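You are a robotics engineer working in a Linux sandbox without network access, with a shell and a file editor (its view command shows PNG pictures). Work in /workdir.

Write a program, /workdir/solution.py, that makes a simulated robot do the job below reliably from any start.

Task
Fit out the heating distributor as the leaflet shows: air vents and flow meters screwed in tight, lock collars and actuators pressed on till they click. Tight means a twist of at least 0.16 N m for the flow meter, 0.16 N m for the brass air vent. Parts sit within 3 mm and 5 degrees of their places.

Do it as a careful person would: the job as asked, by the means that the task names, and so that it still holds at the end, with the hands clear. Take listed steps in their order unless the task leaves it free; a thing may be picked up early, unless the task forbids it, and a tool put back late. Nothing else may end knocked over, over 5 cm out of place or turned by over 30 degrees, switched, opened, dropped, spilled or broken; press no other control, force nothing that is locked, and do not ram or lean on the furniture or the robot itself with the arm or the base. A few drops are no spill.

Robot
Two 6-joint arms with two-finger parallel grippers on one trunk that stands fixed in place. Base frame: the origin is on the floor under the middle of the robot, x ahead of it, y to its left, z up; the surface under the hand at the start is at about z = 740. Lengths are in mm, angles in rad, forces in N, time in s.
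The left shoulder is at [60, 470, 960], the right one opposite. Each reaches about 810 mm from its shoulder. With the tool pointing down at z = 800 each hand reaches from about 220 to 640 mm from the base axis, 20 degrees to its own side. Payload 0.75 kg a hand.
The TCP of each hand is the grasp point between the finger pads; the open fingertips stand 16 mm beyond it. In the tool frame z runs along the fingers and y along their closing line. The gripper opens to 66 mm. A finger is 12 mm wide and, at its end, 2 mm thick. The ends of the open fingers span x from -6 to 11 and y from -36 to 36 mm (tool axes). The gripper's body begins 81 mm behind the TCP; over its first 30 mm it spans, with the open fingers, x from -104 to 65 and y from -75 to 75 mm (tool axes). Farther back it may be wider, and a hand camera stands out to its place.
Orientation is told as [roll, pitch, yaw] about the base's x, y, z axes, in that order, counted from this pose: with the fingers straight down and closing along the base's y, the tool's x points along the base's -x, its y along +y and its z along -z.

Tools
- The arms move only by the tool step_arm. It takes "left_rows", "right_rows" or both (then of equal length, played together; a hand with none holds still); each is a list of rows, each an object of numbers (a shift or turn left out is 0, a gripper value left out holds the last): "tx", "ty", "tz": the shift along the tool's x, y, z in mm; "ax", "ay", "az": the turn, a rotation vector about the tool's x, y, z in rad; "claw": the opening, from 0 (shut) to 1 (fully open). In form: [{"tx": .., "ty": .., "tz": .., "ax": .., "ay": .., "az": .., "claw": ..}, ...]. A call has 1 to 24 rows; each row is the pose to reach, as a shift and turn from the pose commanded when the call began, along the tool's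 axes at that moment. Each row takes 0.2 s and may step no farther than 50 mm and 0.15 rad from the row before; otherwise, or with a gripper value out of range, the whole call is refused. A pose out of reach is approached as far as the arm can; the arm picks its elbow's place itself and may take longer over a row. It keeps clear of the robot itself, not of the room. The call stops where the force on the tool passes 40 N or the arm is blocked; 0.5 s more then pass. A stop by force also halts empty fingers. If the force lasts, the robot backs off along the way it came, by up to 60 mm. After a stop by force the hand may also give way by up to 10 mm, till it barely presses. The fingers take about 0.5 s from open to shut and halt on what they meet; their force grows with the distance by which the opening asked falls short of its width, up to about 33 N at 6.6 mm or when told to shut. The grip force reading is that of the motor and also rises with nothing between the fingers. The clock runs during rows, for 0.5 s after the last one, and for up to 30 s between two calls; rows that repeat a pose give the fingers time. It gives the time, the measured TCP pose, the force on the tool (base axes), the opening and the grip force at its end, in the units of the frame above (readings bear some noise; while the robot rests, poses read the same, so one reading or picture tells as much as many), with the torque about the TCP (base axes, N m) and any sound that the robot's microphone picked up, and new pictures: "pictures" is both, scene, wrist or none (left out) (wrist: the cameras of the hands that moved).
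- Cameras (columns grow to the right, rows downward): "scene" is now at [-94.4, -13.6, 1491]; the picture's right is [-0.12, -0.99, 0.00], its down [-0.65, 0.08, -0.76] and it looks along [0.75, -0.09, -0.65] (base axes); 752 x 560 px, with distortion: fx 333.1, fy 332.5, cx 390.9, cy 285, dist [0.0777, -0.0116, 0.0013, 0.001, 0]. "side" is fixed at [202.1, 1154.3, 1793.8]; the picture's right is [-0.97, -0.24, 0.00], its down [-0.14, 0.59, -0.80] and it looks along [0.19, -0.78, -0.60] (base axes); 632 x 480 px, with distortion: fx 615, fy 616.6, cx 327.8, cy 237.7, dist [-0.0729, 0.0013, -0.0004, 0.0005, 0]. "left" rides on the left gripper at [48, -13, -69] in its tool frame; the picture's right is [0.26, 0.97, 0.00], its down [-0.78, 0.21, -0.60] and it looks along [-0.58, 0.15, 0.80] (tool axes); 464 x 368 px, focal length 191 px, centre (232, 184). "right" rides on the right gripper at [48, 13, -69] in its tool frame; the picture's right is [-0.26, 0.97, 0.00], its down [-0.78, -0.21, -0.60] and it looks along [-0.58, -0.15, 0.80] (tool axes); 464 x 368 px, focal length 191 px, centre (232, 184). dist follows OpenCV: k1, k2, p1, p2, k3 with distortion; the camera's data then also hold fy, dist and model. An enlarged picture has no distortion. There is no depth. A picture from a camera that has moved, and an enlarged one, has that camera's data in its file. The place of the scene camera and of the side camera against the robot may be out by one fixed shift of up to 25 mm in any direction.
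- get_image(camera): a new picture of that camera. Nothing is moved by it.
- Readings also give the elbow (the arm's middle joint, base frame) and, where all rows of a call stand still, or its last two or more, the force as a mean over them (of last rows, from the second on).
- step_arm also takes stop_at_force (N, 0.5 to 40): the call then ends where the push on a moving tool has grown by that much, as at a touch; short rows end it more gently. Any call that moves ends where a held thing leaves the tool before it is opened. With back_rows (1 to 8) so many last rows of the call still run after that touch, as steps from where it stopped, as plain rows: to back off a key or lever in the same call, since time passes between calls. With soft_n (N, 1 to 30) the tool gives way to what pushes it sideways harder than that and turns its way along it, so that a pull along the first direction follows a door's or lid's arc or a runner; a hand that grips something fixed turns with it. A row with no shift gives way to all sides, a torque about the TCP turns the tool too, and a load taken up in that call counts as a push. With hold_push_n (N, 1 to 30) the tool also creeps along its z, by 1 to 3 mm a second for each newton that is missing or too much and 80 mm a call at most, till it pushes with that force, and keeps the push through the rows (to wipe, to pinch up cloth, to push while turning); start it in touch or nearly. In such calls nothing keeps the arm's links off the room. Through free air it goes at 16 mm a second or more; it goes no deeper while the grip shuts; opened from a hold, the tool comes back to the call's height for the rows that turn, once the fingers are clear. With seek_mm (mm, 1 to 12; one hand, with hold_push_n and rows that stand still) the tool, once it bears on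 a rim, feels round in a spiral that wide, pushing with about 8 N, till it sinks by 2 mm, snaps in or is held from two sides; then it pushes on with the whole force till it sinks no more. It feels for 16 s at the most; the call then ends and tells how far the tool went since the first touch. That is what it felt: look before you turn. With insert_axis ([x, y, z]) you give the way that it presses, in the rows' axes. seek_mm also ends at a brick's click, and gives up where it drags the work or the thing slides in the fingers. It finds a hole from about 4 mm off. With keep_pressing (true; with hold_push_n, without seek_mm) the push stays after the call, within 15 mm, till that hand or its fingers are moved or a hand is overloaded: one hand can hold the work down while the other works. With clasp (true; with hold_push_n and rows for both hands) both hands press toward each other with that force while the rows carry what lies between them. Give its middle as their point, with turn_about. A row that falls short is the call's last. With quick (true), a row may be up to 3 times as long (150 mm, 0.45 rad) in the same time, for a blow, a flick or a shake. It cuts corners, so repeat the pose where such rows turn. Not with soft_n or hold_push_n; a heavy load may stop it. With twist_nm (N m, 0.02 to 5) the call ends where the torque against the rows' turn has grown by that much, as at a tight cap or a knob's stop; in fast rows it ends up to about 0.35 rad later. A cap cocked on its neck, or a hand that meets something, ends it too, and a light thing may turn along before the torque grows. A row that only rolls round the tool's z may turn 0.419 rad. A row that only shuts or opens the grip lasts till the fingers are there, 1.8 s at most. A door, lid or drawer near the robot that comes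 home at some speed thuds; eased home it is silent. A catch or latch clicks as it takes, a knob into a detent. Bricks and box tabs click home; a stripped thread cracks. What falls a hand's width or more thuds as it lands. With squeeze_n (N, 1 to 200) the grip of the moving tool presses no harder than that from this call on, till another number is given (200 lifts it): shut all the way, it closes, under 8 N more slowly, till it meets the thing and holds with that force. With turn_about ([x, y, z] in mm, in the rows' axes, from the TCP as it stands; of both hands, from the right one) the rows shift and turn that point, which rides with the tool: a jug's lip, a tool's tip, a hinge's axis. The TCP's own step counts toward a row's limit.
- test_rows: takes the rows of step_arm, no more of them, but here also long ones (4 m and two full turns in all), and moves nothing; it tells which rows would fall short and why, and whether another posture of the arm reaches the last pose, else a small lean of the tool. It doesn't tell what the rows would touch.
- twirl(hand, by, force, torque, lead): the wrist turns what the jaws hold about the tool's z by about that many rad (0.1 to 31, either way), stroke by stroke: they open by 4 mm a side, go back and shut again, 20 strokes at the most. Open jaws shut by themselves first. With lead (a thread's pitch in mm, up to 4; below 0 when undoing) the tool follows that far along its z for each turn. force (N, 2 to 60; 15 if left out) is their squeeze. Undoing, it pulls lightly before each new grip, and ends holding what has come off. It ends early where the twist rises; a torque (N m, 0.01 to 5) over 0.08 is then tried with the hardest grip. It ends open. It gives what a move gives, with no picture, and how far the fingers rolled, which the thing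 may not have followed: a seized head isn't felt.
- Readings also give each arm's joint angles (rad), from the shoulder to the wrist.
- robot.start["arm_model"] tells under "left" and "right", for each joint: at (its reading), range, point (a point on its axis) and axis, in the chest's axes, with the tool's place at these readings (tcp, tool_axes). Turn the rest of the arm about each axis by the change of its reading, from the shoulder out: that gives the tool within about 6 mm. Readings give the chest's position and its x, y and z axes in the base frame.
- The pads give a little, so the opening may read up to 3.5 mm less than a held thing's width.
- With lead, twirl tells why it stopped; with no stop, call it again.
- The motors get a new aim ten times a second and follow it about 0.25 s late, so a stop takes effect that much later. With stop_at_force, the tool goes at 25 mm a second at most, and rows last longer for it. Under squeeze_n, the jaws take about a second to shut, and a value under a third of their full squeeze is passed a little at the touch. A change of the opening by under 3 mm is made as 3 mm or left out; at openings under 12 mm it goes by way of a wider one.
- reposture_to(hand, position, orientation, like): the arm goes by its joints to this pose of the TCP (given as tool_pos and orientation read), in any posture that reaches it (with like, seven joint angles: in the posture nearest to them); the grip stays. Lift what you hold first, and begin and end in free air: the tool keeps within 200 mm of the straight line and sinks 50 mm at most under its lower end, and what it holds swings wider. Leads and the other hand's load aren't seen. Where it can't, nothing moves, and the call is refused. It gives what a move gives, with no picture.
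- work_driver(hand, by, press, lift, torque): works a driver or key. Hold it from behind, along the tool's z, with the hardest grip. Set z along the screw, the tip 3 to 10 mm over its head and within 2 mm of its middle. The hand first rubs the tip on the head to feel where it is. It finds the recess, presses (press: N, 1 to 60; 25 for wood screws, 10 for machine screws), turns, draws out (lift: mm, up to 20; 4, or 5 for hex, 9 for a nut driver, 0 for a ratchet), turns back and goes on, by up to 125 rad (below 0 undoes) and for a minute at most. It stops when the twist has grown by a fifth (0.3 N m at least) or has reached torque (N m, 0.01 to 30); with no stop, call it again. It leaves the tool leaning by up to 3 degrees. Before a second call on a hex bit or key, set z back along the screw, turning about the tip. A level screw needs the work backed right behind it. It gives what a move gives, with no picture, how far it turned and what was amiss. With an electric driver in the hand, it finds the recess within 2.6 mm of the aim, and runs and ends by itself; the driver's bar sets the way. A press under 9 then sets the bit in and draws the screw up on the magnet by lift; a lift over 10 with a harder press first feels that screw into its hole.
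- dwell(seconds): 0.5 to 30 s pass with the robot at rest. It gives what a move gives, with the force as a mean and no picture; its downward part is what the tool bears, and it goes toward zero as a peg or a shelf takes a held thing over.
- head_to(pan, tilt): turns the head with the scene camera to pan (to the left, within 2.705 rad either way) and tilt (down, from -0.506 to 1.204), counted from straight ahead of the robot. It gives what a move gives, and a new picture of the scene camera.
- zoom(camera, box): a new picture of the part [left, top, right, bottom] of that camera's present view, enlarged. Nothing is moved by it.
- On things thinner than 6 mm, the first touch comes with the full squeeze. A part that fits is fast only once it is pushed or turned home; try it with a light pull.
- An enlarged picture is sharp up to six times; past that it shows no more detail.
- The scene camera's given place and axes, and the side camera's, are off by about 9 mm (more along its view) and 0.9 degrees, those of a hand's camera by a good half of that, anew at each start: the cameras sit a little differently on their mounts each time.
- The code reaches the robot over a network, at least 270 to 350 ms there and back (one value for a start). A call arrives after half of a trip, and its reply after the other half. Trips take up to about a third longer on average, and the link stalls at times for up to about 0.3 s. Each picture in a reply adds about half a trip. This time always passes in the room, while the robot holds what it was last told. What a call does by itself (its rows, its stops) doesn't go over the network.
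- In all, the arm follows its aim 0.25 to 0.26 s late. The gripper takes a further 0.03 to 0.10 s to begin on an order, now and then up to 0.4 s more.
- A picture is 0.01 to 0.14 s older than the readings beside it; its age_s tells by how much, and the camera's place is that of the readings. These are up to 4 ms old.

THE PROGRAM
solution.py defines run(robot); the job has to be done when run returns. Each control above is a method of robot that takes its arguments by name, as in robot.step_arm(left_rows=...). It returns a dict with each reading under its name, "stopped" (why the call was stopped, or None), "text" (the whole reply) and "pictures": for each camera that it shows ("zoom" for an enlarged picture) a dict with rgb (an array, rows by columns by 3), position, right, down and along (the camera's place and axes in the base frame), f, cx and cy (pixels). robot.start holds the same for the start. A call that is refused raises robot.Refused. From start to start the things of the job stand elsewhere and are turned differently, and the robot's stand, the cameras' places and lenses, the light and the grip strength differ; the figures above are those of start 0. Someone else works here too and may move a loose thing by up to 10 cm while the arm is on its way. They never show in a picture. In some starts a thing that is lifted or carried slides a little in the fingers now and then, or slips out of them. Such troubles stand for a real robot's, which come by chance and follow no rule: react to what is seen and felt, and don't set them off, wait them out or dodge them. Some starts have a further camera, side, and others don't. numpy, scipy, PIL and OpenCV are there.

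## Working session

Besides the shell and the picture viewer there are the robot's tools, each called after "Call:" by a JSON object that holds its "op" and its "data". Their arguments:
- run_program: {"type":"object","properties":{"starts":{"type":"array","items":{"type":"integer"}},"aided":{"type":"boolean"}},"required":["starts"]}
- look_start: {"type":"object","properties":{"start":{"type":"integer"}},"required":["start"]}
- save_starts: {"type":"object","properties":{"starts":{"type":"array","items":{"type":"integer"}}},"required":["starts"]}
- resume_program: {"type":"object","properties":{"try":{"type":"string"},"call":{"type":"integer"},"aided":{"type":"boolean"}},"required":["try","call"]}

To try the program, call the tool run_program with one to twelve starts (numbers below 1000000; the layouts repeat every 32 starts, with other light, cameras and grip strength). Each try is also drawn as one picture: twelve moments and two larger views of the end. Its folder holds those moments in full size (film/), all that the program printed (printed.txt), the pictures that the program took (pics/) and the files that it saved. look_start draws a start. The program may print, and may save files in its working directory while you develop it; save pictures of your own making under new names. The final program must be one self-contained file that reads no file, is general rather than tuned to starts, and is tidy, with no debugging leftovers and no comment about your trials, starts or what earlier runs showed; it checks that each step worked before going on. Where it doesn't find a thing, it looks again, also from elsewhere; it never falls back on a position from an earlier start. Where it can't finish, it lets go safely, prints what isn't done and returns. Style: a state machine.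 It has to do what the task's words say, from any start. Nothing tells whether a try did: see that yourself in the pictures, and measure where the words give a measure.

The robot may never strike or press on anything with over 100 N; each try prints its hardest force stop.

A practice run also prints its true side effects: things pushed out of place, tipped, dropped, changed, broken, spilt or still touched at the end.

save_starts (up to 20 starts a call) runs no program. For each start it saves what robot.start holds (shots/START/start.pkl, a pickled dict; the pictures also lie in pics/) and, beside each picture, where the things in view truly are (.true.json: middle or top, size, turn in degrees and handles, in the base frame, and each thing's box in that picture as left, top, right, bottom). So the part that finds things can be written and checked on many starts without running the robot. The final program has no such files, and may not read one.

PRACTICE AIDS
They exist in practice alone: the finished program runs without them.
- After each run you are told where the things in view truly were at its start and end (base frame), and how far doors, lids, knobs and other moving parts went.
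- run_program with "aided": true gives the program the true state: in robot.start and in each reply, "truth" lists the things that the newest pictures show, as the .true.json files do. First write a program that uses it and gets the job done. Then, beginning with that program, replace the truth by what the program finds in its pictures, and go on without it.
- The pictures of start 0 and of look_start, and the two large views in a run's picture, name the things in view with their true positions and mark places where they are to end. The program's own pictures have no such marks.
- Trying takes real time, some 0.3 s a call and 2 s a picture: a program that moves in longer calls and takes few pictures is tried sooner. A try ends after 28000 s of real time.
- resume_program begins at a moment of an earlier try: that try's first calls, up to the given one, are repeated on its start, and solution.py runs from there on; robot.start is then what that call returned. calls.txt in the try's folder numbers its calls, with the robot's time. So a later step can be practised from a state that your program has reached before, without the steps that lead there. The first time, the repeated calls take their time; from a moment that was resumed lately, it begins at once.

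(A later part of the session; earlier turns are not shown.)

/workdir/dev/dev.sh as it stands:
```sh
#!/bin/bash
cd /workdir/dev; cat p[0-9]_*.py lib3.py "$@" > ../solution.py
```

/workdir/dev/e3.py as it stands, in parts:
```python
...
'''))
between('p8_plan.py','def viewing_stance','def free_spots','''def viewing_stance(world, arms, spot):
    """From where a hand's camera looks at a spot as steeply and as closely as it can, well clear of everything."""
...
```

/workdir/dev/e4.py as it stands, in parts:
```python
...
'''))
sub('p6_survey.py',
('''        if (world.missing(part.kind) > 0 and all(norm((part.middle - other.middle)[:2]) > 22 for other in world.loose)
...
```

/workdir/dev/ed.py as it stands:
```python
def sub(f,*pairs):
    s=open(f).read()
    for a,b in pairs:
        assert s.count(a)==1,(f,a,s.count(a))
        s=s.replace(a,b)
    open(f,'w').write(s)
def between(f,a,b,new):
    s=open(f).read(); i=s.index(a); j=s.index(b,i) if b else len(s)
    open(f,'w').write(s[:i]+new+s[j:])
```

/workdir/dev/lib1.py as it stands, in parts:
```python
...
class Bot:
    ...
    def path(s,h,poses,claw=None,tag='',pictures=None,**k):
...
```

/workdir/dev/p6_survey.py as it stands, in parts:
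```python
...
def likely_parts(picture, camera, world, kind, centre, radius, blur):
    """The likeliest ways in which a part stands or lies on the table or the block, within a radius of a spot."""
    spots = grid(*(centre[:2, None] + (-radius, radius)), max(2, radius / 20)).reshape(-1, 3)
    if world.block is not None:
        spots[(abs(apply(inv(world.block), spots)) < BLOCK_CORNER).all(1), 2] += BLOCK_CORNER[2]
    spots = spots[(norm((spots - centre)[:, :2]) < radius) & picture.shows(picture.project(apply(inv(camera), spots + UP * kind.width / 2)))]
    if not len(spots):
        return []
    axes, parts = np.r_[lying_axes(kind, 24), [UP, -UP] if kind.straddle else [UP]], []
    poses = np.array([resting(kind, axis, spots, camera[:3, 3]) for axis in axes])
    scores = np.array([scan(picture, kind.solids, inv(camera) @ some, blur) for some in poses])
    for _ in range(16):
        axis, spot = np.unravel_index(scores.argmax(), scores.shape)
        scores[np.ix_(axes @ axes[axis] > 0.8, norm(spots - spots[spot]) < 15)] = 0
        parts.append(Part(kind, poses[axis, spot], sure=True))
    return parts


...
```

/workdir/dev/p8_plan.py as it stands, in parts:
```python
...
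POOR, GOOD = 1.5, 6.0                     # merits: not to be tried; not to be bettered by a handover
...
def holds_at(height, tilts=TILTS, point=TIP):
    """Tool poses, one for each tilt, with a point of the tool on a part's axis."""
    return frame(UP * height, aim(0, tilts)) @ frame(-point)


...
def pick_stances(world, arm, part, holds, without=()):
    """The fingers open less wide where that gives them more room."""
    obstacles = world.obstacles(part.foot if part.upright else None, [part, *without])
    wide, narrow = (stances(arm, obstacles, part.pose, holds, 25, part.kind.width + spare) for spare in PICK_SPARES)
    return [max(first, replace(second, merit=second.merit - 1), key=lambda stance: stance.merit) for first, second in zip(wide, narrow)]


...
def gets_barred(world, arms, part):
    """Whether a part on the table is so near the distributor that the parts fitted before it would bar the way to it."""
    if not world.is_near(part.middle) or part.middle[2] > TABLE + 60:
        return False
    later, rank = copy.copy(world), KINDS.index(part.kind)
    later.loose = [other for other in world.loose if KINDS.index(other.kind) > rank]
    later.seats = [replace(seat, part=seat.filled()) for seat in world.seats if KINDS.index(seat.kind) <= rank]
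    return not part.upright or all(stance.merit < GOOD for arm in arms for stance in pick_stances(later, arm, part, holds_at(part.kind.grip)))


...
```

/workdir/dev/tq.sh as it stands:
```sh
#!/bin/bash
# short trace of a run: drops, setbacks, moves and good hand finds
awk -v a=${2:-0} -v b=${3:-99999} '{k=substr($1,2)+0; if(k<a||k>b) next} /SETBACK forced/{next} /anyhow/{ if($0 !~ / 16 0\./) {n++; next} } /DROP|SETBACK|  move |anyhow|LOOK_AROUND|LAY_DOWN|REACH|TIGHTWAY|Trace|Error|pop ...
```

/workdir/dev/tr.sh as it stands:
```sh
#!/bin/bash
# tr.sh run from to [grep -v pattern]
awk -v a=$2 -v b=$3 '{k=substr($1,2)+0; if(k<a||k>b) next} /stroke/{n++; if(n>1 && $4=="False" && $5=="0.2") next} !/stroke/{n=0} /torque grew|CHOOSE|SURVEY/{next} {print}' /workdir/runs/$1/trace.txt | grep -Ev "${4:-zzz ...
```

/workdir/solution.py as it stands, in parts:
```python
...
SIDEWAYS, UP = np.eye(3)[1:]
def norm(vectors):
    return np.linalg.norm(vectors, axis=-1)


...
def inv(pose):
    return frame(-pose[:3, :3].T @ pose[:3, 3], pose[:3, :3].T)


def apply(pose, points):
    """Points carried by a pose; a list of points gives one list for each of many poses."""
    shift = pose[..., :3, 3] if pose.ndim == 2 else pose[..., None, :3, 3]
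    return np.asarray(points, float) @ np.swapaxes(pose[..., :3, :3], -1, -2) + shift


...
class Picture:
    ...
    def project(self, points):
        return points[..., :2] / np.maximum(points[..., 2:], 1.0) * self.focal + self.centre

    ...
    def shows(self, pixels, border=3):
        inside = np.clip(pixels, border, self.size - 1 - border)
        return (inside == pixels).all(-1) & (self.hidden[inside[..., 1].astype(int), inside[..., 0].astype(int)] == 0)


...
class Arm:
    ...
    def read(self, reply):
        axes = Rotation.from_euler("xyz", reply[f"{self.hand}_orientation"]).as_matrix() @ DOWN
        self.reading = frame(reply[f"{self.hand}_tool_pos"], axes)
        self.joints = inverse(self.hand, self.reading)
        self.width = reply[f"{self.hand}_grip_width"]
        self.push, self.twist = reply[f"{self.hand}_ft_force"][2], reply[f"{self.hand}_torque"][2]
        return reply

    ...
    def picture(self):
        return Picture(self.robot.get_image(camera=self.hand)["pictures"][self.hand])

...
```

```bash
cd /workdir/dev; cat > /tmp/e.py <<'E'
import sys; sys.path.insert(0,'/workdir/dev')
from ed import *
sub('p6_survey.py',
('''    spots = spots[(norm((spots - centre)[:, :2]) < radius) & picture.shows(picture.project(apply(inv(camera), spots + UP * kind.width / 2)))]
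''','''    shown = picture.shows(picture.project(apply(inv(camera), spots + UP * kind.width / 2)))
    spots = spots[shown & (norm((spots - centre)[:, :2]) < radius)]
'''))
sub('p8_plan.py',
('''    return not part.upright or all(stance.merit < GOOD for arm in arms for stance in pick_stances(later, arm, part, holds_at(part.kind.grip)))
''','''    holds = holds_at(part.kind.grip)
    return not part.upright or all(stance.merit < GOOD for arm in arms for stance in pick_stances(later, arm, part, holds))
'''),
('''    return [max(first, replace(second, merit=second.merit - 1), key=lambda stance: stance.merit) for first, second in zip(wide, narrow)]
''','''    narrow = [replace(stance, merit=stance.merit - 1) for stance in narrow]
    return [max(pair, key=lambda stance: stance.merit) for pair in zip(wide, narrow)]
'''))
E
python3 /tmp/e.py; ./dev.sh; python3 -c "import ast;ast.parse(open('/workdir/solution.py').read())"
```

```text
(no output)
```

Call:
{"op": "run_program", "data": {"starts": [100,101,102,103,104,105,106,108,109,110,111,112], "aided": true}}

```text
start 100: the program ran to its end; ended at 2387 s after 1139 calls; force stops 0; side effects: none; picture: runs/031_start100/film.png
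truly, at the start (base frame, mm): brass air vent middle [487.0, 316.0, 787.0], turned -114.0 degrees; brass air vent middle [459.0, 252.0, 787.0], turned -114.0 degrees; flow meter middle [435.0, 367.0, 788.0], turned -114.0 degrees; flow meter middle [411.0, 312.0, 788.0], turned -114.0 degrees; flow meter middle [387.0, 257.0, 788.0], turned -114.0 degrees; red lock collar middle [456.0, -196.0, 753.0], turned -83.0 degrees; red lock collar middle [363.0, -232.0, 753.0], turned -124.0 degrees; red lock collar middle [413.0, -296.0, 753.0], turned -98.0 degrees; white valve actuator middle [643.0, -287.0, 767.0], turned -59.0 degrees; white valve actuator middle [554.0, -347.0, 767.0], turned -92.0 degrees; white valve actuator middle [703.0, -358.0, 767.0], turned -97.0 degrees; drilled wooden block middle [442.0, 298.0, 751.0], turned -114.0 degrees
truly, at the end (base frame, mm): brass air vent middle [500.0, -132.0, 847.0], turned -149.0 degrees; brass air vent middle [600.0, -132.0, 847.0], turned -135.0 degrees; flow meter middle [500.0, 45.0, 848.0], turned -159.0 degrees; flow meter middle [500.0, -10.0, 848.0], turned -156.0 degrees; flow meter middle [500.0, -65.0, 848.0], turned -169.0 degrees; red lock collar middle [500.0, 45.0, 830.0], turned -93.0 degrees; red lock collar middle [500.0, -65.0, 830.0], turned -170.0 degrees; red lock collar middle [500.0, -10.0, 830.0], turned -119.0 degrees; white valve actuator middle [600.0, -10.0, 838.0], turned 6.0 degrees; white valve actuator middle [600.0, -65.0, 838.0], turned -62.0 degrees; white valve actuator middle [600.0, 45.0, 838.0], turned 2.0 degrees; drilled wooden block middle [445.0, 296.0, 751.0], turned -113.0 degrees
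All parts are fitted.

start 101: the program ran to its end; ended at 2252 s after 1087 calls; force stops 0; side effects: none; picture: runs/031_start101/film.png
truly, at the start (base frame, mm): brass air vent middle [439.0, 260.0, 787.0], turned -88.0 degrees; brass air vent middle [441.0, 190.0, 787.0], turned -88.0 degrees; flow meter middle [370.0, 283.0, 788.0], turned -88.0 degrees; flow meter middle [372.0, 223.0, 788.0], turned -88.0 degrees; flow meter middle [374.0, 163.0, 788.0], turned -88.0 degrees; red lock collar middle [507.0, -218.0, 753.0], turned -69.0 degrees; red lock collar middle [464.0, -321.0, 753.0], turned -74.0 degrees; red lock collar middle [417.0, -392.0, 753.0], turned -76.0 degrees; white valve actuator middle [451.0, -150.0, 767.0], turned -92.0 degrees; white valve actuator middle [542.0, -321.0, 767.0], turned -112.0 degrees; white valve actuator middle [664.0, -390.0, 767.0], turned -113.0 degrees; drilled wooden block middle [406.0, 224.0, 751.0], turned -88.0 degrees; leaflet middle [786.0, 87.0, 873.0], turned -83.0 degrees
truly, at the end (base frame, mm): brass air vent middle [500.0, -132.0, 847.0], turned -113.0 degrees; brass air vent middle [600.0, -132.0, 847.0], turned -100.0 degrees; flow meter middle [500.0, 45.0, 848.0], turned -123.0 degrees; flow meter middle [500.0, -10.0, 848.0], turned -137.0 degrees; flow meter middle [500.0, -65.0, 848.0], turned -124.0 degrees; red lock collar middle [500.0, 45.0, 830.0], turned -90.0 degrees; red lock collar middle [500.0, -10.0, 830.0], turned -100.0 degrees; red lock collar middle [500.0, -65.0, 830.0], turned 9.0 degrees; white valve actuator middle [600.0, 45.0, 838.0], turned -111.0 degrees; white valve actuator middle [600.0, -65.0, 838.0], turned -6.0 degrees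; white valve actuator middle [600.0, -10.0, 838.0], turned -33.0 degrees
PICK: the lock collar is not where it was seen
All parts are fitted.

start 102: the program ran to its end; ended at 2278 s after 1106 calls; force stops 0; side effects: none; picture: runs/031_start102/film.png
truly, at the start (base frame, mm): brass air vent middle [473.0, 267.0, 787.0], turned -110.0 degrees; brass air vent middle [448.0, 201.0, 787.0], turned -110.0 degrees; flow meter middle [418.0, 314.0, 788.0], turned -110.0 degrees; flow meter middle [397.0, 257.0, 788.0], turned -110.0 degrees; flow meter middle [376.0, 201.0, 788.0], turned -110.0 degrees; red lock collar middle [480.0, -249.0, 753.0], turned -90.0 degrees; red lock collar middle [423.0, -280.0, 753.0], turned -70.0 degrees; red lock collar middle [369.0, -367.0, 753.0], turned -84.0 degrees; white valve actuator middle [606.0, -222.0, 767.0], turned -124.0 degrees; white valve actuator middle [540.0, -317.0, 767.0], turned -77.0 degrees; white valve actuator middle [567.0, -428.0, 767.0], turned -109.0 degrees; drilled wooden block middle [429.0, 246.0, 751.0], turned -110.0 degrees
truly, at the end (base frame, mm): brass air vent middle [600.0, -132.0, 847.0], turned -61.0 degrees; brass air vent middle [500.0, -132.0, 847.0], turned -41.0 degrees; flow meter middle [500.0, 45.0, 848.0], turned -152.0 degrees; flow meter middle [500.0, -10.0, 848.0], turned -141.0 degrees; flow meter middle [500.0, -65.0, 848.0], turned -153.0 degrees; red lock collar middle [500.0, -10.0, 830.0], turned -17.0 degrees; red lock collar middle [500.0, 45.0, 830.0], turned -85.0 degrees; red lock collar middle [500.0, -65.0, 830.0], turned -119.0 degrees; white valve actuator middle [600.0, 45.0, 838.0], turned -159.0 degrees; white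 valve actuator middle [600.0, -65.0, 838.0], turned -58.0 degrees; white valve actuator middle [600.0, -10.0, 838.0], turned -104.0 degrees
All parts are fitted.

start 103: the program ran to its end; ended at 2412 s after 1137 calls; force stops 1, the hardest at 40 N; side effects: none; picture: runs/031_start103/film.png
truly, at the start (base frame, mm): brass air vent middle [483.0, 251.0, 787.0], turned -78.0 degrees; brass air vent middle [498.0, 182.0, 787.0], turned -78.0 degrees; flow meter middle [411.0, 260.0, 788.0], turned -78.0 degrees; flow meter middle [424.0, 202.0, 788.0], turned -78.0 degrees; flow meter middle [437.0, 143.0, 788.0], turned -78.0 degrees; red lock collar middle [429.0, -193.0, 753.0], turned -77.0 degrees; red lock collar middle [481.0, -315.0, 753.0], turned -119.0 degrees; red lock collar middle [461.0, -378.0, 753.0], turned -120.0 degrees; white valve actuator middle [566.0, -274.0, 767.0], turned -109.0 degrees; white valve actuator middle [669.0, -223.0, 767.0], turned -122.0 degrees; white valve actuator middle [639.0, -379.0, 767.0], turned -69.0 degrees; drilled wooden block middle [458.0, 209.0, 751.0], turned -78.0 degrees; leaflet middle [769.0, 68.0, 873.0], turned -92.0 degrees
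truly, at the end (base frame, mm): brass air vent middle [500.0, -132.0, 847.0], turned 120.0 degrees; brass air vent middle [600.0, -132.0, 847.0], turned -59.0 degrees; flow meter middle [500.0, -10.0, 848.0], turned -20.0 degrees; flow meter middle [500.0, 45.0, 848.0], turned -8.0 degrees; flow meter middle [500.0, -65.0, 848.0], turned -112.0 degrees; red lock collar middle [500.0, 45.0, 830.0], turned 18.0 degrees; red lock collar middle [500.0, -10.0, 830.0], turned -49.0 degrees; red lock collar middle [500.0, -65.0, 830.0], turned -45.0 degrees; white valve actuator middle [600.0, -65.0, 838.0], turned -124.0 degrees; white valve actuator middle [600.0, -10.0, 838.0], turned -127.0 degrees; white valve actuator middle [600.0, 45.0, 838.0], turned -23.0 degrees
PICK: the air vent is not to be made out between the fingers
RECOVER: the left arm was stopped: stopped in row 1 (left hand): the held t
All parts are fitted.

start 104: the program ran to its end; ended at 2219 s after 1068 calls; force stops 0; side effects: none; picture: runs/031_start104/film.png
truly, at the start (base frame, mm): brass air vent middle [565.0, 276.0, 787.0], turned -78.0 degrees; brass air vent middle [579.0, 208.0, 787.0], turned -78.0 degrees; flow meter middle [493.0, 287.0, 788.0], turned -78.0 degrees; flow meter middle [506.0, 228.0, 788.0], turned -78.0 degrees; flow meter middle [518.0, 169.0, 788.0], turned -78.0 degrees; red lock collar middle [428.0, -144.0, 753.0], turned -98.0 degrees; red lock collar middle [532.0, -286.0, 753.0], turned -127.0 degrees; red lock collar middle [431.0, -388.0, 753.0], turned -90.0 degrees; white valve actuator middle [605.0, -249.0, 767.0], turned -85.0 degrees; white valve actuator middle [635.0, -347.0, 767.0], turned -78.0 degrees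; white valve actuator middle [548.0, -415.0, 767.0], turned -99.0 degrees; drilled wooden block middle [539.0, 235.0, 751.0], turned -78.0 degrees
truly, at the end (base frame, mm): brass air vent middle [500.0, -132.0, 847.0], turned -97.0 degrees; brass air vent middle [600.0, -132.0, 847.0], turned -43.0 degrees; flow meter middle [500.0, 45.0, 848.0], turned -34.0 degrees; flow meter middle [500.0, -65.0, 848.0], turned -113.0 degrees; flow meter middle [500.0, -10.0, 848.0], turned -26.0 degrees; red lock collar middle [500.0, -10.0, 830.0], turned -41.0 degrees; red lock collar middle [500.0, 45.0, 830.0], turned -122.0 degrees; red lock collar middle [500.0, -65.0, 830.0], turned -104.0 degrees; white valve actuator middle [600.0, 45.0, 838.0], turned 0.0 degrees; white valve actuator middle [600.0, -10.0, 838.0], turned -2.0 degrees; white valve actuator middle [600.0, -65.0, 838.0], turned -69.0 degrees
All parts are fitted.

start 105: the program ran to its end; ended at 2270 s after 1101 calls; force stops 0; side effects: none; picture: runs/031_start105/film.png
truly, at the start (base frame, mm): brass air vent middle [665.0, 314.0, 787.0], turned -73.0 degrees; brass air vent middle [685.0, 247.0, 787.0], turned -73.0 degrees; flow meter middle [592.0, 318.0, 788.0], turned -73.0 degrees; flow meter middle [610.0, 261.0, 788.0], turned -73.0 degrees; flow meter middle [627.0, 203.0, 788.0], turned -73.0 degrees; red lock collar middle [426.0, -242.0, 753.0], turned -108.0 degrees; red lock collar middle [488.0, -338.0, 753.0], turned -102.0 degrees; red lock collar middle [424.0, -341.0, 753.0], turned -78.0 degrees; white valve actuator middle [588.0, -261.0, 767.0], turned -125.0 degrees; white valve actuator middle [606.0, -338.0, 767.0], turned -65.0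 degrees; white valve actuator middle [551.0, -463.0, 767.0], turned -82.0 degrees
truly, at the end (base frame, mm): brass air vent middle [600.0, -132.0, 847.0], turned -60.0 degrees; brass air vent middle [500.0, -132.0, 847.0], turned -50.0 degrees; flow meter middle [500.0, -10.0, 848.0], turned -44.0 degrees; flow meter middle [500.0, 45.0, 848.0], turned -44.0 degrees; flow meter middle [500.0, -65.0, 848.0], turned -113.0 degrees; red lock collar middle [500.0, -10.0, 830.0], turned -36.0 degrees; red lock collar middle [500.0, 45.0, 830.0], turned -13.0 degrees; red lock collar middle [500.0, -65.0, 830.0], turned 1.0 degrees; white valve actuator middle [600.0, 45.0, 838.0], turned -49.0 degrees; white valve actuator middle [600.0, -10.0, 838.0], turned 14.0 degrees; white valve actuator middle [600.0, -65.0, 838.0], turned 36.0 degrees
All parts are fitted.

start 106: the program ran to its end; ended at 2485 s after 1183 calls; force stops 0; side effects: none; picture: runs/031_start106/film.png
truly, at the start (base frame, mm): brass air vent middle [604.0, 278.0, 787.0], turned -113.0 degrees; brass air vent middle [576.0, 213.0, 787.0], turned -113.0 degrees; flow meter middle [551.0, 327.0, 788.0], turned -113.0 degrees; flow meter middle [528.0, 272.0, 788.0], turned -113.0 degrees; flow meter middle [504.0, 217.0, 788.0], turned -113.0 degrees; red lock collar middle [569.0, -177.0, 753.0], turned -67.0 degrees; red lock collar middle [525.0, -336.0, 753.0], turned -89.0 degrees; red lock collar middle [344.0, -318.0, 753.0], turned -129.0 degrees; white valve actuator middle [457.0, -177.0, 767.0], turned -125.0 degrees; white valve actuator middle [600.0, -336.0, 767.0], turned -64.0 degrees; white valve actuator middle [667.0, -405.0, 767.0],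 turned -81.0 degrees; leaflet middle [800.0, -89.0, 873.0], turned -90.0 degrees
truly, at the end (base frame, mm): brass air vent middle [500.0, -132.0, 847.0], turned -88.0 degrees; brass air vent middle [600.0, -132.0, 847.0], turned -103.0 degrees; flow meter middle [500.0, -65.0, 848.0], turned -84.0 degrees; flow meter middle [500.0, -10.0, 848.0], turned -63.0 degrees; flow meter middle [500.0, 45.0, 848.0], turned -45.0 degrees; red lock collar middle [500.0, 45.0, 830.0], turned -92.0 degrees; red lock collar middle [500.0, -10.0, 830.0], turned -6.0 degrees; red lock collar middle [500.0, -65.0, 830.0], turned -55.0 degrees; white valve actuator middle [600.0, -65.0, 838.0], turned -39.0 degrees; white valve actuator middle [600.0, -10.0, 838.0], turned 7.0 degrees; white valve actuator middle [600.0, 45.0, 838.0], turned -18.0 degrees
PICK: the air vent is not between the fingers
PICK: the actuator is not where it was seen
All parts are fitted.

start 108: the program ran to its end; ended at 4379 s after 1629 calls; force stops 0; side effects: none; picture: runs/031_start108/film.png
truly, at the start (base frame, mm): brass air vent middle [541.0, 294.0, 787.0], turned -86.0 degrees; brass air vent middle [546.0, 224.0, 787.0], turned -86.0 degrees; flow meter middle [471.0, 314.0, 788.0], turned -86.0 degrees; flow meter middle [476.0, 254.0, 788.0], turned -86.0 degrees; flow meter middle [481.0, 194.0, 788.0], turned -86.0 degrees; red lock collar middle [385.0, -143.0, 753.0], turned -117.0 degrees; red lock collar middle [438.0, -241.0, 753.0], turned -96.0 degrees; red lock collar middle [358.0, -295.0, 753.0], turned -66.0 degrees; white valve actuator middle [551.0, -220.0, 767.0], turned -96.0 degrees; white valve actuator middle [579.0, -293.0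, 767.0], turned -112.0 degrees; white valve actuator middle [549.0, -383.0, 767.0], turned -105.0 degrees
truly, at the end (base frame, mm): brass air vent middle [541.0, -59.0, 756.0], turned -176.0 degrees; brass air vent middle [600.0, -132.0, 847.0], turned -56.0 degrees; flow meter middle [500.0, 45.0, 848.0], turned -22.0 degrees; flow meter middle [500.0, -10.0, 848.0], turned -25.0 degrees; flow meter middle [500.0, -65.0, 848.0], turned -127.0 degrees; red lock collar middle [500.0, 45.0, 830.0], turned -103.0 degrees; red lock collar middle [500.0, -10.0, 830.0], turned -124.0 degrees; red lock collar middle [500.0, -65.0, 830.0], turned -112.0 degrees; white valve actuator middle [600.0, -10.0, 838.0], turned -106.0 degrees; white valve actuator middle [600.0, 45.0, 838.0], turned -37.0 degrees; white valve actuator middle [600.0, -65.0, 838.0], turned -77.0 degrees
PUT: the right arm was stopped: stopped in row 9 (right hand): the held thi
Not done: air vent

start 109: the program ran to its end; ended at 2372 s after 1157 calls; force stops 0; side effects: none; picture: runs/031_start109/film.png
truly, at the start (base frame, mm): brass air vent middle [551.0, 332.0, 787.0], turned -64.0 degrees; brass air vent middle [581.0, 269.0, 787.0], turned -64.0 degrees; flow meter middle [479.0, 325.0, 788.0], turned -64.0 degrees; flow meter middle [505.0, 271.0, 788.0], turned -64.0 degrees; flow meter middle [531.0, 217.0, 788.0], turned -64.0 degrees; red lock collar middle [349.0, -194.0, 753.0], turned -88.0 degrees; red lock collar middle [418.0, -217.0, 753.0], turned -95.0 degrees; red lock collar middle [497.0, -446.0, 753.0], turned -61.0 degrees; white valve actuator middle [660.0, -267.0, 767.0], turned -88.0 degrees; white valve actuator middle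 [556.0, -210.0, 767.0], turned -92.0 degrees; white valve actuator middle [608.0, -376.0, 767.0], turned -112.0 degrees
truly, at the end (base frame, mm): brass air vent middle [500.0, -132.0, 847.0], turned 26.0 degrees; brass air vent middle [600.0, -132.0, 847.0], turned -70.0 degrees; flow meter middle [500.0, 45.0, 848.0], turned -105.0 degrees; flow meter middle [500.0, -10.0, 848.0], turned -115.0 degrees; flow meter middle [500.0, -65.0, 848.0], turned -114.0 degrees; red lock collar middle [500.0, -65.0, 830.0], turned -144.0 degrees; red lock collar middle [500.0, 45.0, 830.0], turned -10.0 degrees; red lock collar middle [500.0, -10.0, 830.0], turned 36.0 degrees; white valve actuator middle [600.0, 45.0, 838.0], turned -19.0 degrees; white valve actuator middle [600.0, -10.0, 838.0], turned -106.0 degrees; white valve actuator middle [600.0, -65.0, 838.0], turned -7.0 degrees
PUT: the air vent does not go in
PICK: the air vent is not to be made out between the fingers
RECOVER: the left arm was stopped: stopped in row 1 (left hand): the held t
All parts are fitted.

start 110: the program ran to its end; ended at 2322 s after 1144 calls; force stops 0; side effects: none; picture: runs/031_start110/film.png
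truly, at the start (base frame, mm): brass air vent middle [530.0, 304.0, 787.0], turned -92.0 degrees; brass air vent middle [528.0, 234.0, 787.0], turned -92.0 degrees; flow meter middle [463.0, 331.0, 788.0], turned -92.0 degrees; flow meter middle [461.0, 271.0, 788.0], turned -92.0 degrees; flow meter middle [460.0, 211.0, 788.0], turned -92.0 degrees; red lock collar middle [406.0, -132.0, 753.0], turned -70.0 degrees; red lock collar middle [503.0, -327.0, 753.0], turned -115.0 degrees; red lock collar middle [462.0, -443.0, 753.0], turned -81.0 degrees; white valve actuator middle [584.0, -218.0, 767.0], turned -102.0 degrees; white valve actuator middle [625.0, -322.0, 767.0], turned -61.0 degrees; white valve actuator middle [585.0, -401.0, 767.0], turned -85.0 degrees; drilled wooden block middle [495.0, 270.0, 751.0], turned -92.0 degrees
truly, at the end (base frame, mm): brass air vent middle [500.0, -132.0, 847.0], turned -122.0 degrees; brass air vent middle [600.0, -132.0, 847.0], turned -107.0 degrees; flow meter middle [500.0, 45.0, 848.0], turned -139.0 degrees; flow meter middle [500.0, -10.0, 848.0], turned -128.0 degrees; flow meter middle [500.0, -65.0, 848.0], turned -128.0 degrees; red lock collar middle [500.0, 45.0, 830.0], turned -52.0 degrees; red lock collar middle [500.0, -10.0, 830.0], turned -37.0 degrees; red lock collar middle [500.0, -65.0, 830.0], turned 7.0 degrees; white valve actuator middle [600.0, -10.0, 838.0], turned -112.0 degrees; white valve actuator middle [600.0, 45.0, 838.0], turned -5.0 degrees; white valve actuator middle [600.0, -65.0, 838.0], turned 22.0 degrees
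All parts are fitted.

start 111: the program ran to its end; ended at 2744 s after 1335 calls; force stops 1, the hardest at 40 N; side effects: none; picture: runs/031_start111/film.png
truly, at the start (base frame, mm): brass air vent middle [637.0, 249.0, 787.0], turned -126.0 degrees; brass air vent middle [596.0, 192.0, 787.0], turned -126.0 degrees; flow meter middle [596.0, 309.0, 788.0], turned -126.0 degrees; flow meter middle [561.0, 260.0, 788.0], turned -126.0 degrees; flow meter middle [526.0, 211.0, 788.0], turned -126.0 degrees; red lock collar middle [497.0, -201.0, 753.0], turned -64.0 degrees; red lock collar middle [392.0, -279.0, 753.0], turned -107.0 degrees; red lock collar middle [388.0, -369.0, 753.0], turned -125.0 degrees; white valve actuator middle [562.0, -193.0, 767.0], turned -99.0 degrees; white valve actuator middle [575.0, -328.0, 767.0], turned -59.0 degrees; white valve actuator middle [708.0, -404.0, 767.0], turned -128.0 degrees; drilled wooden block middle [589.0, 240.0, 751.0], turned -126.0 degrees
truly, at the end (base frame, mm): brass air vent middle [500.0, -132.0, 847.0], turned -111.0 degrees; brass air vent middle [600.0, -132.0, 847.0], turned -111.0 degrees; flow meter middle [500.0, -65.0, 848.0], turned -102.0 degrees; flow meter middle [500.0, -10.0, 848.0], turned -120.0 degrees; flow meter middle [500.0, 45.0, 848.0], turned -64.0 degrees; red lock collar middle [500.0, 45.0, 830.0], turned -70.0 degrees; red lock collar middle [500.0, -10.0, 830.0], turned -137.0 degrees; red lock collar middle [500.0, -65.0, 830.0], turned -152.0 degrees; white valve actuator middle [600.0, -10.0, 838.0], turned -114.0 degrees; white valve actuator middle [600.0, -65.0, 838.0], turned -36.0 degrees; white valve actuator middle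 [600.0, 45.0, 838.0], turned -43.0 degrees
SCREW: the flow meter does not get tight
PUT: the flow meter does not go in
All parts are fitted.

start 112: the program ran to its end; ended at 2273 s after 1056 calls; force stops 0; side effects: none; picture: runs/031_start112/film.png
truly, at the start (base frame, mm): brass air vent middle [610.0, 362.0, 787.0], turned -69.0 degrees; brass air vent middle [636.0, 296.0, 787.0], turned -69.0 degrees; flow meter middle [538.0, 360.0, 788.0], turned -69.0 degrees; flow meter middle [560.0, 304.0, 788.0], turned -69.0 degrees; flow meter middle [581.0, 248.0, 788.0], turned -69.0 degrees; red lock collar middle [439.0, -161.0, 753.0], turned -54.0 degrees; red lock collar middle [406.0, -252.0, 753.0], turned -101.0 degrees; red lock collar middle [470.0, -444.0, 753.0], turned -85.0 degrees; white valve actuator middle [547.0, -273.0, 767.0], turned -86.0 degrees; white valve actuator middle [542.0, -349.0, 767.0], turned -106.0 degrees; white valve actuator middle [618.0, -458.0, 767.0], turned -72.0 degrees
truly, at the end (base frame, mm): brass air vent middle [600.0, -132.0, 847.0], turned -67.0 degrees; brass air vent middle [500.0, -132.0, 847.0], turned -48.0 degrees; flow meter middle [500.0, 45.0, 848.0], turned -34.0 degrees; flow meter middle [500.0, -10.0, 848.0], turned -34.0 degrees; flow meter middle [500.0, -65.0, 848.0], turned -124.0 degrees; red lock collar middle [500.0, 45.0, 830.0], turned 15.0 degrees; red lock collar middle [500.0, -65.0, 830.0], turned -141.0 degrees; red lock collar middle [500.0, -10.0, 830.0], turned -88.0 degrees; white valve actuator middle [600.0, -10.0, 838.0], turned -102.0 degrees; white valve actuator middle [600.0, -65.0, 838.0], turned -101.0 degrees; white valve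 actuator middle [600.0, 45.0, 838.0], turned 22.0 degrees
All parts are fitted.
```

```bash
cd /workdir/dev; ./tq.sh 031_start108 | head -60; echo; ./tr.sh 031_start108 185 262 | head -70
```

```text
[41] move vent [542 231 751 ] l t0.50 h-55 m8.7 -> [496 51 811 ] 8.7
[71] move vent [496 51 811 ] r t0.50 h50 m9.0 -> [598 -124 816 ] 8.7
[199] move vent [535 301 751 ] l t0.50 h15 m8.6 -> [497 -3.3 811 ] 8.7
[229] move vent [497 -3.3 811 ] r t0.50 h50 m9.0 -> [498 -125 816 ] 8.7
[244] SETBACK the right arm was stopped: the held thing left the tool
(2 looks) [257] LOOK_AROUND t=592 cpu=100
(4 looks) [275] anyhow vent [539 -53] 16 0.29 at [539 -54 755] tilt 87 az -86 TRUE d[-0.7 2.1 1.2] tilt 90
[280] LOOK_AROUND t=680 cpu=140
[285] anyhow vent [497 -58] 16 0.14 at [497 -58 845] tilt 0 az 38 TRUE d[41 5.9 -89 ] tilt 90
(9 looks) [333] anyhow vent [543 200] 16 0.15 at [542 200 776] tilt 91 az -85 TRUE d[-3.6 -252 -20] tilt 90
(2 looks) [348] anyhow vent [448 197] 16 0.16 at [459 188 778] tilt 100 az -174 TRUE d[79 -240 -22] tilt 90
(22 looks) [460] anyhow vent [543 218] 16 0.10 at [542 209 778] tilt 90 az 96 TRUE d[-3.5 -261 -22] tilt 90
[464] anyhow vent [446 213] 16 0.14 at [448 202 778] tilt 90 az 94 TRUE d[91 -253 -22] tilt 90
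(5 looks) [486] anyhow vent [535 332] 16 0.18 at [535 332 777] tilt 98 az 91 TRUE d[3.9 -383 -21] tilt 90
[490] anyhow vent [449 340] 16 0.17 at [448 340 779] tilt 96 az -173 TRUE d[91 -392 -22] tilt 90
(6 looks) [520] move meter [476 200 751 ] l t0.70 h10 m7.5 -> [497 -58 817] 7.3
[652] move meter [471 258 751 ] l t0.50 h-75 m8.5 -> [497 -3.3 817] 8.1
[800] move meter [465 318 751 ] l t0.50 h-70 m8.5 -> [496 51 817] 8.5
[927] move collar [383 -137 740 ] l t0.60 h-65 m8.8 -> [496 51 822 ] 8.7
[973] move collar [437 -234 740 ] r t0.50 h80 m8.5 -> [497 -3.3 822 ] 8.5
[1018] move collar [358 -288 740 ] r t0.50 h90 m8.3 -> [497 -58 822 ] 8.4
[1063] move actuator [578 -284 740 ] r t0.50 h55 m8.6 -> [375 -100 740] 8.6
[1093] move actuator [375 -100 740] l t0.60 h-75 m8.6 -> [596 52 811] 8.7
[1139] move actuator [549 -211 740 ] r t0.70 h65 m8.1 -> [597 -2.3 811] 8.1
[1185] move actuator [549 -374 740 ] r t0.60 h55 m8.3 -> [597 -57 811] 6.4
[1234] LOOK_AROUND t=3148 cpu=826
(28 looks) [1352] anyhow vent [474 186] 16 0.14 at [471 185 775] tilt 122 az -171 TRUE d[67 -237 -19] tilt 90
(9 looks) [1397] anyhow vent [543 215] 16 0.11 at [541 218 777] tilt 89 az -85 TRUE d[-2.1 -270 -21] tilt 90
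[1401] anyhow vent [461 197] 16 0.16 at [463 195 778] tilt 90 az -176 TRUE d[75 -247 -21] tilt 90
(2 looks) [1408] anyhow vent [531 332] 16 0.15 at [529 333 777] tilt 97 az 94 TRUE d[9.8 -384 -20] tilt 90
(2 looks) [1415] anyhow vent [516 333] 16 0.20 at [519 332 776] tilt 90 az 97 TRUE d[19 -384 -19] tilt 90
(4 looks) [1432] LOOK_AROUND t=3807 cpu=974
(25 looks) [1533] anyhow vent [543 199] 16 0.14 at [543 198 778] tilt 91 az -84 TRUE d[-4.5 -250 -22 ] tilt 90
(3 looks) [1551] anyhow vent [449 193] 16 0.15 at [448 193 780] tilt 92 az -85 TRUE d[91 -244 -23] tilt 90
(9 looks) [1596] anyhow vent [542 207] 16 0.10 at [539 209 778] tilt 91 az 95 TRUE d[-0.1 -260 -22] tilt 90
[1600] anyhow vent [443 204] 16 0.14 at [452 195 779] tilt 88 az 6 TRUE d[86 -247 -22] tilt 90
(2 looks) [1607] anyhow vent [531 332] 16 0.14 at [526 330 763] tilt 97 az 96 TRUE d[13 -382 -6.7] tilt 90
(2 looks) [1614] anyhow vent [478 319] 16 0.13 at [479 319 778] tilt 99 az 161 TRUE d[59 -371 -22] tilt 90

[189] stroke 98 False 0.3 w 31.8 F[-15.4 -11.9 -1.5] Tz 0.53 [-0.9 0.2 -0.9]
[193] bearings True 0.43 n473 [0.3 0.2 0.7]
[193] find 0.28 n76 [-0.4 -0.9 -2.7] TRUE d[ 0. -0.3 -2.5] tilt 0
[193] height -0.2 TRUE d[ 0. -0.3 0. ] tilt 0
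[199] loose met[471 260] met[466 320] ven[536 301] met[476 201] col[ 383 -137] col[ 437 -234] col[ 359 -289] act[ 550 -212] act[ 579 -284] act[ 549 -3
[199] move air vent [535.7 301. 751. ] l t0.50 h15±0 m8.6 -> [497.2 -3.3 811. ] 8.7
[199] PICK t=474 cpu=81
[202] find 0.27 n57 [ 0.9 -0.9 0.1] TRUE d[-0.8 0.1 0. ] tilt 0
[205] find 0.24 n75 [-0.3 -0. 1.3] TRUE d[-1.7 0.9 -0.1] tilt 0
[208] closed 31.5 F[-9.9 4.8 4. ] Tz 0.12
[211] hold 0.54 w 31.5 tip [ 0.1 0.3 37.9] tilt [-0.6 0.4] TRUE d[-0.6 1.3 -1.8] tilt 1
[211] PUT t=504 cpu=82
[214] bearings True 0.45 n754 [ 0.3 -0.3 0.5]
[215] hold 0.47 w 31.5 tip [ 0.4 0.3 37.8] tilt [ 0.5 -0.3] TRUE d[ 0.9 -0.9 -0.1] tilt 1
[216] settled [ 0.6 -0.9 1.2]
[217] bearings True 0.44 n768 [ 0. 0.3 -0.2]
[218] hold 0.50 w 31.5 tip [ 0.4 0.3 37.8] tilt [-0.2 -0.1] TRUE d[ 0.1 -0.5 -0.9] tilt 0
[219] settled [ 0.6 -0.9 0.8]
[220] lower True [ 0.7 -0.2 0. ] to 0.0 F[ 4.8 -6.8 8.5] Tz 0.02
[221] bearings True 0.42 n758 [-0.1 -0. 0.2]
[222] hold 0.50 w 31.5 tip [ 0.3 0.3 37.9] tilt [-0.1 0.1] TRUE d[ 0.3 -0.6 -0.2] tilt 0
[229] loose ven[497 -3] met[466 320] met[476 201] met[471 260] col[ 383 -137] col[ 437 -234] col[ 359 -289] act[ 550 -212] act[ 579 -285] act[ 549 -37
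[229] move air vent [497.2 -3.3 811. ] r t0.50 h50±0 m9.0 -> [ 498.5 -125. 816. ] 8.7
[229] PICK t=534 cpu=91
[233] find 0.21 n61 [-0.1 -1. 0.8] TRUE d[ 1. -1. 0.] tilt 0
[236] find 0.30 n78 [-0.3 0.5 0.4] TRUE d[ 1.1 0. -0.8] tilt 0
[239] closed 31.5 F[4.7 5.1 8.8] Tz -0.04
[243] hold 0.45 w 31.5 tip [ 0.9 -0.2 37.5] tilt [-0.3 -0. ] TRUE d[ 0.9 0.2 -1.5] tilt 0
[243] PUT t=563 cpu=93
[244] >> stopped in row 9 (right hand): the held thing left the tool
[244] SETBACK the right arm was stopped: stopped in row 9 (right hand): the held thing left the tool
[244] RECOVER t=568 cpu=93
[246] EXAMINE t=571 cpu=93
[249] anyhow air vent [ 498. -125.] 90 0.00 at [ 501. -125. 852.] tilt 0 az -143 TRUE d[97.6 0.3 -5. ] tilt 0
[252] anyhow air vent [504. -96.] 90 0.00 at [ 499. -121. 852.] tilt 0 az -17 TRUE d[99.6 -3.1 -5.2] tilt 0
[257] loose met[466 320] met[471 260] met[476 201] col[ 383 -137] col[ 437 -234] col[ 359 -289] act[ 550 -212] act[ 579 -284] act[ 549 -374] block Tru
[257] LOOK_AROUND t=592 cpu=100
[261] anyhow air vent [490. -75.] 90 0.00 at [ 498. -126. 852.] tilt 0 az -100 TRUE d[100.2 1.7 -5. ] tilt 0
```

```bash
cd /workdir/dev; ./tq.sh 031_start111 | head -40; grep -n "does not get tight" ../runs/031_start111/trace.txt; python3 h5.py 031_ | awk '{print}' | wc -l
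```

```text
[42] move vent [607 178 751 ] l t0.50 h-25 m9.0 -> [510 31 811 ] 8.6
[74] move vent [510 31 811 ] r t0.60 h50 m8.8 -> [610 -144 816 ] 8.5
[201] move vent [647 235 751 ] l t0.50 h-20 m9.0 -> [510 31 811 ] 8.7
[233] move vent [510 31 811 ] r t0.50 h50 m9.0 -> [510 -144 816 ] 8.7
[359] move meter [606 295 751 ] l t0.70 h-50 m7.6 -> [510 -78 817] 7.2
[649] SETBACK the meter does not get tight
[692] move meter [571 247 751 ] l t0.50 h-45 m8.7 -> [510 -23 817] 8.2
[718] SETBACK the meter does not go in
[904] move meter [535 199 751 ] l t0.60 h-60 m8.4 -> [510 31 817] 8.4
[1030] move collar [507 -213 740 ] r t0.60 h75 m8.3 -> [510 31 822 ] 8.3
[1079] move collar [403 -292 740 ] r t0.50 h85 m8.4 -> [510 -23 822 ] 8.5
[1123] move collar [398 -381 740 ] r t0.50 h75 m8.3 -> [510 -78 822 ] 8.4
[1168] move actuator [717 -415 740 ] r t0.50 h5 m9.0 -> [375 -87 740 ] 8.6
[1201] move actuator [375 -87 740 ] l t0.60 h-40 m8.6 -> [610 31 811] 8.6
[1246] move actuator [572 -205 740 ] r t0.70 h65 m8.1 -> [610 -23 811] 8.2
[1290] move actuator [584 -340 740 ] r t0.70 h55 m8.1 -> [610 -78 811] 6.7
220:[649]   SETBACK the flow meter does not get tight
4
```

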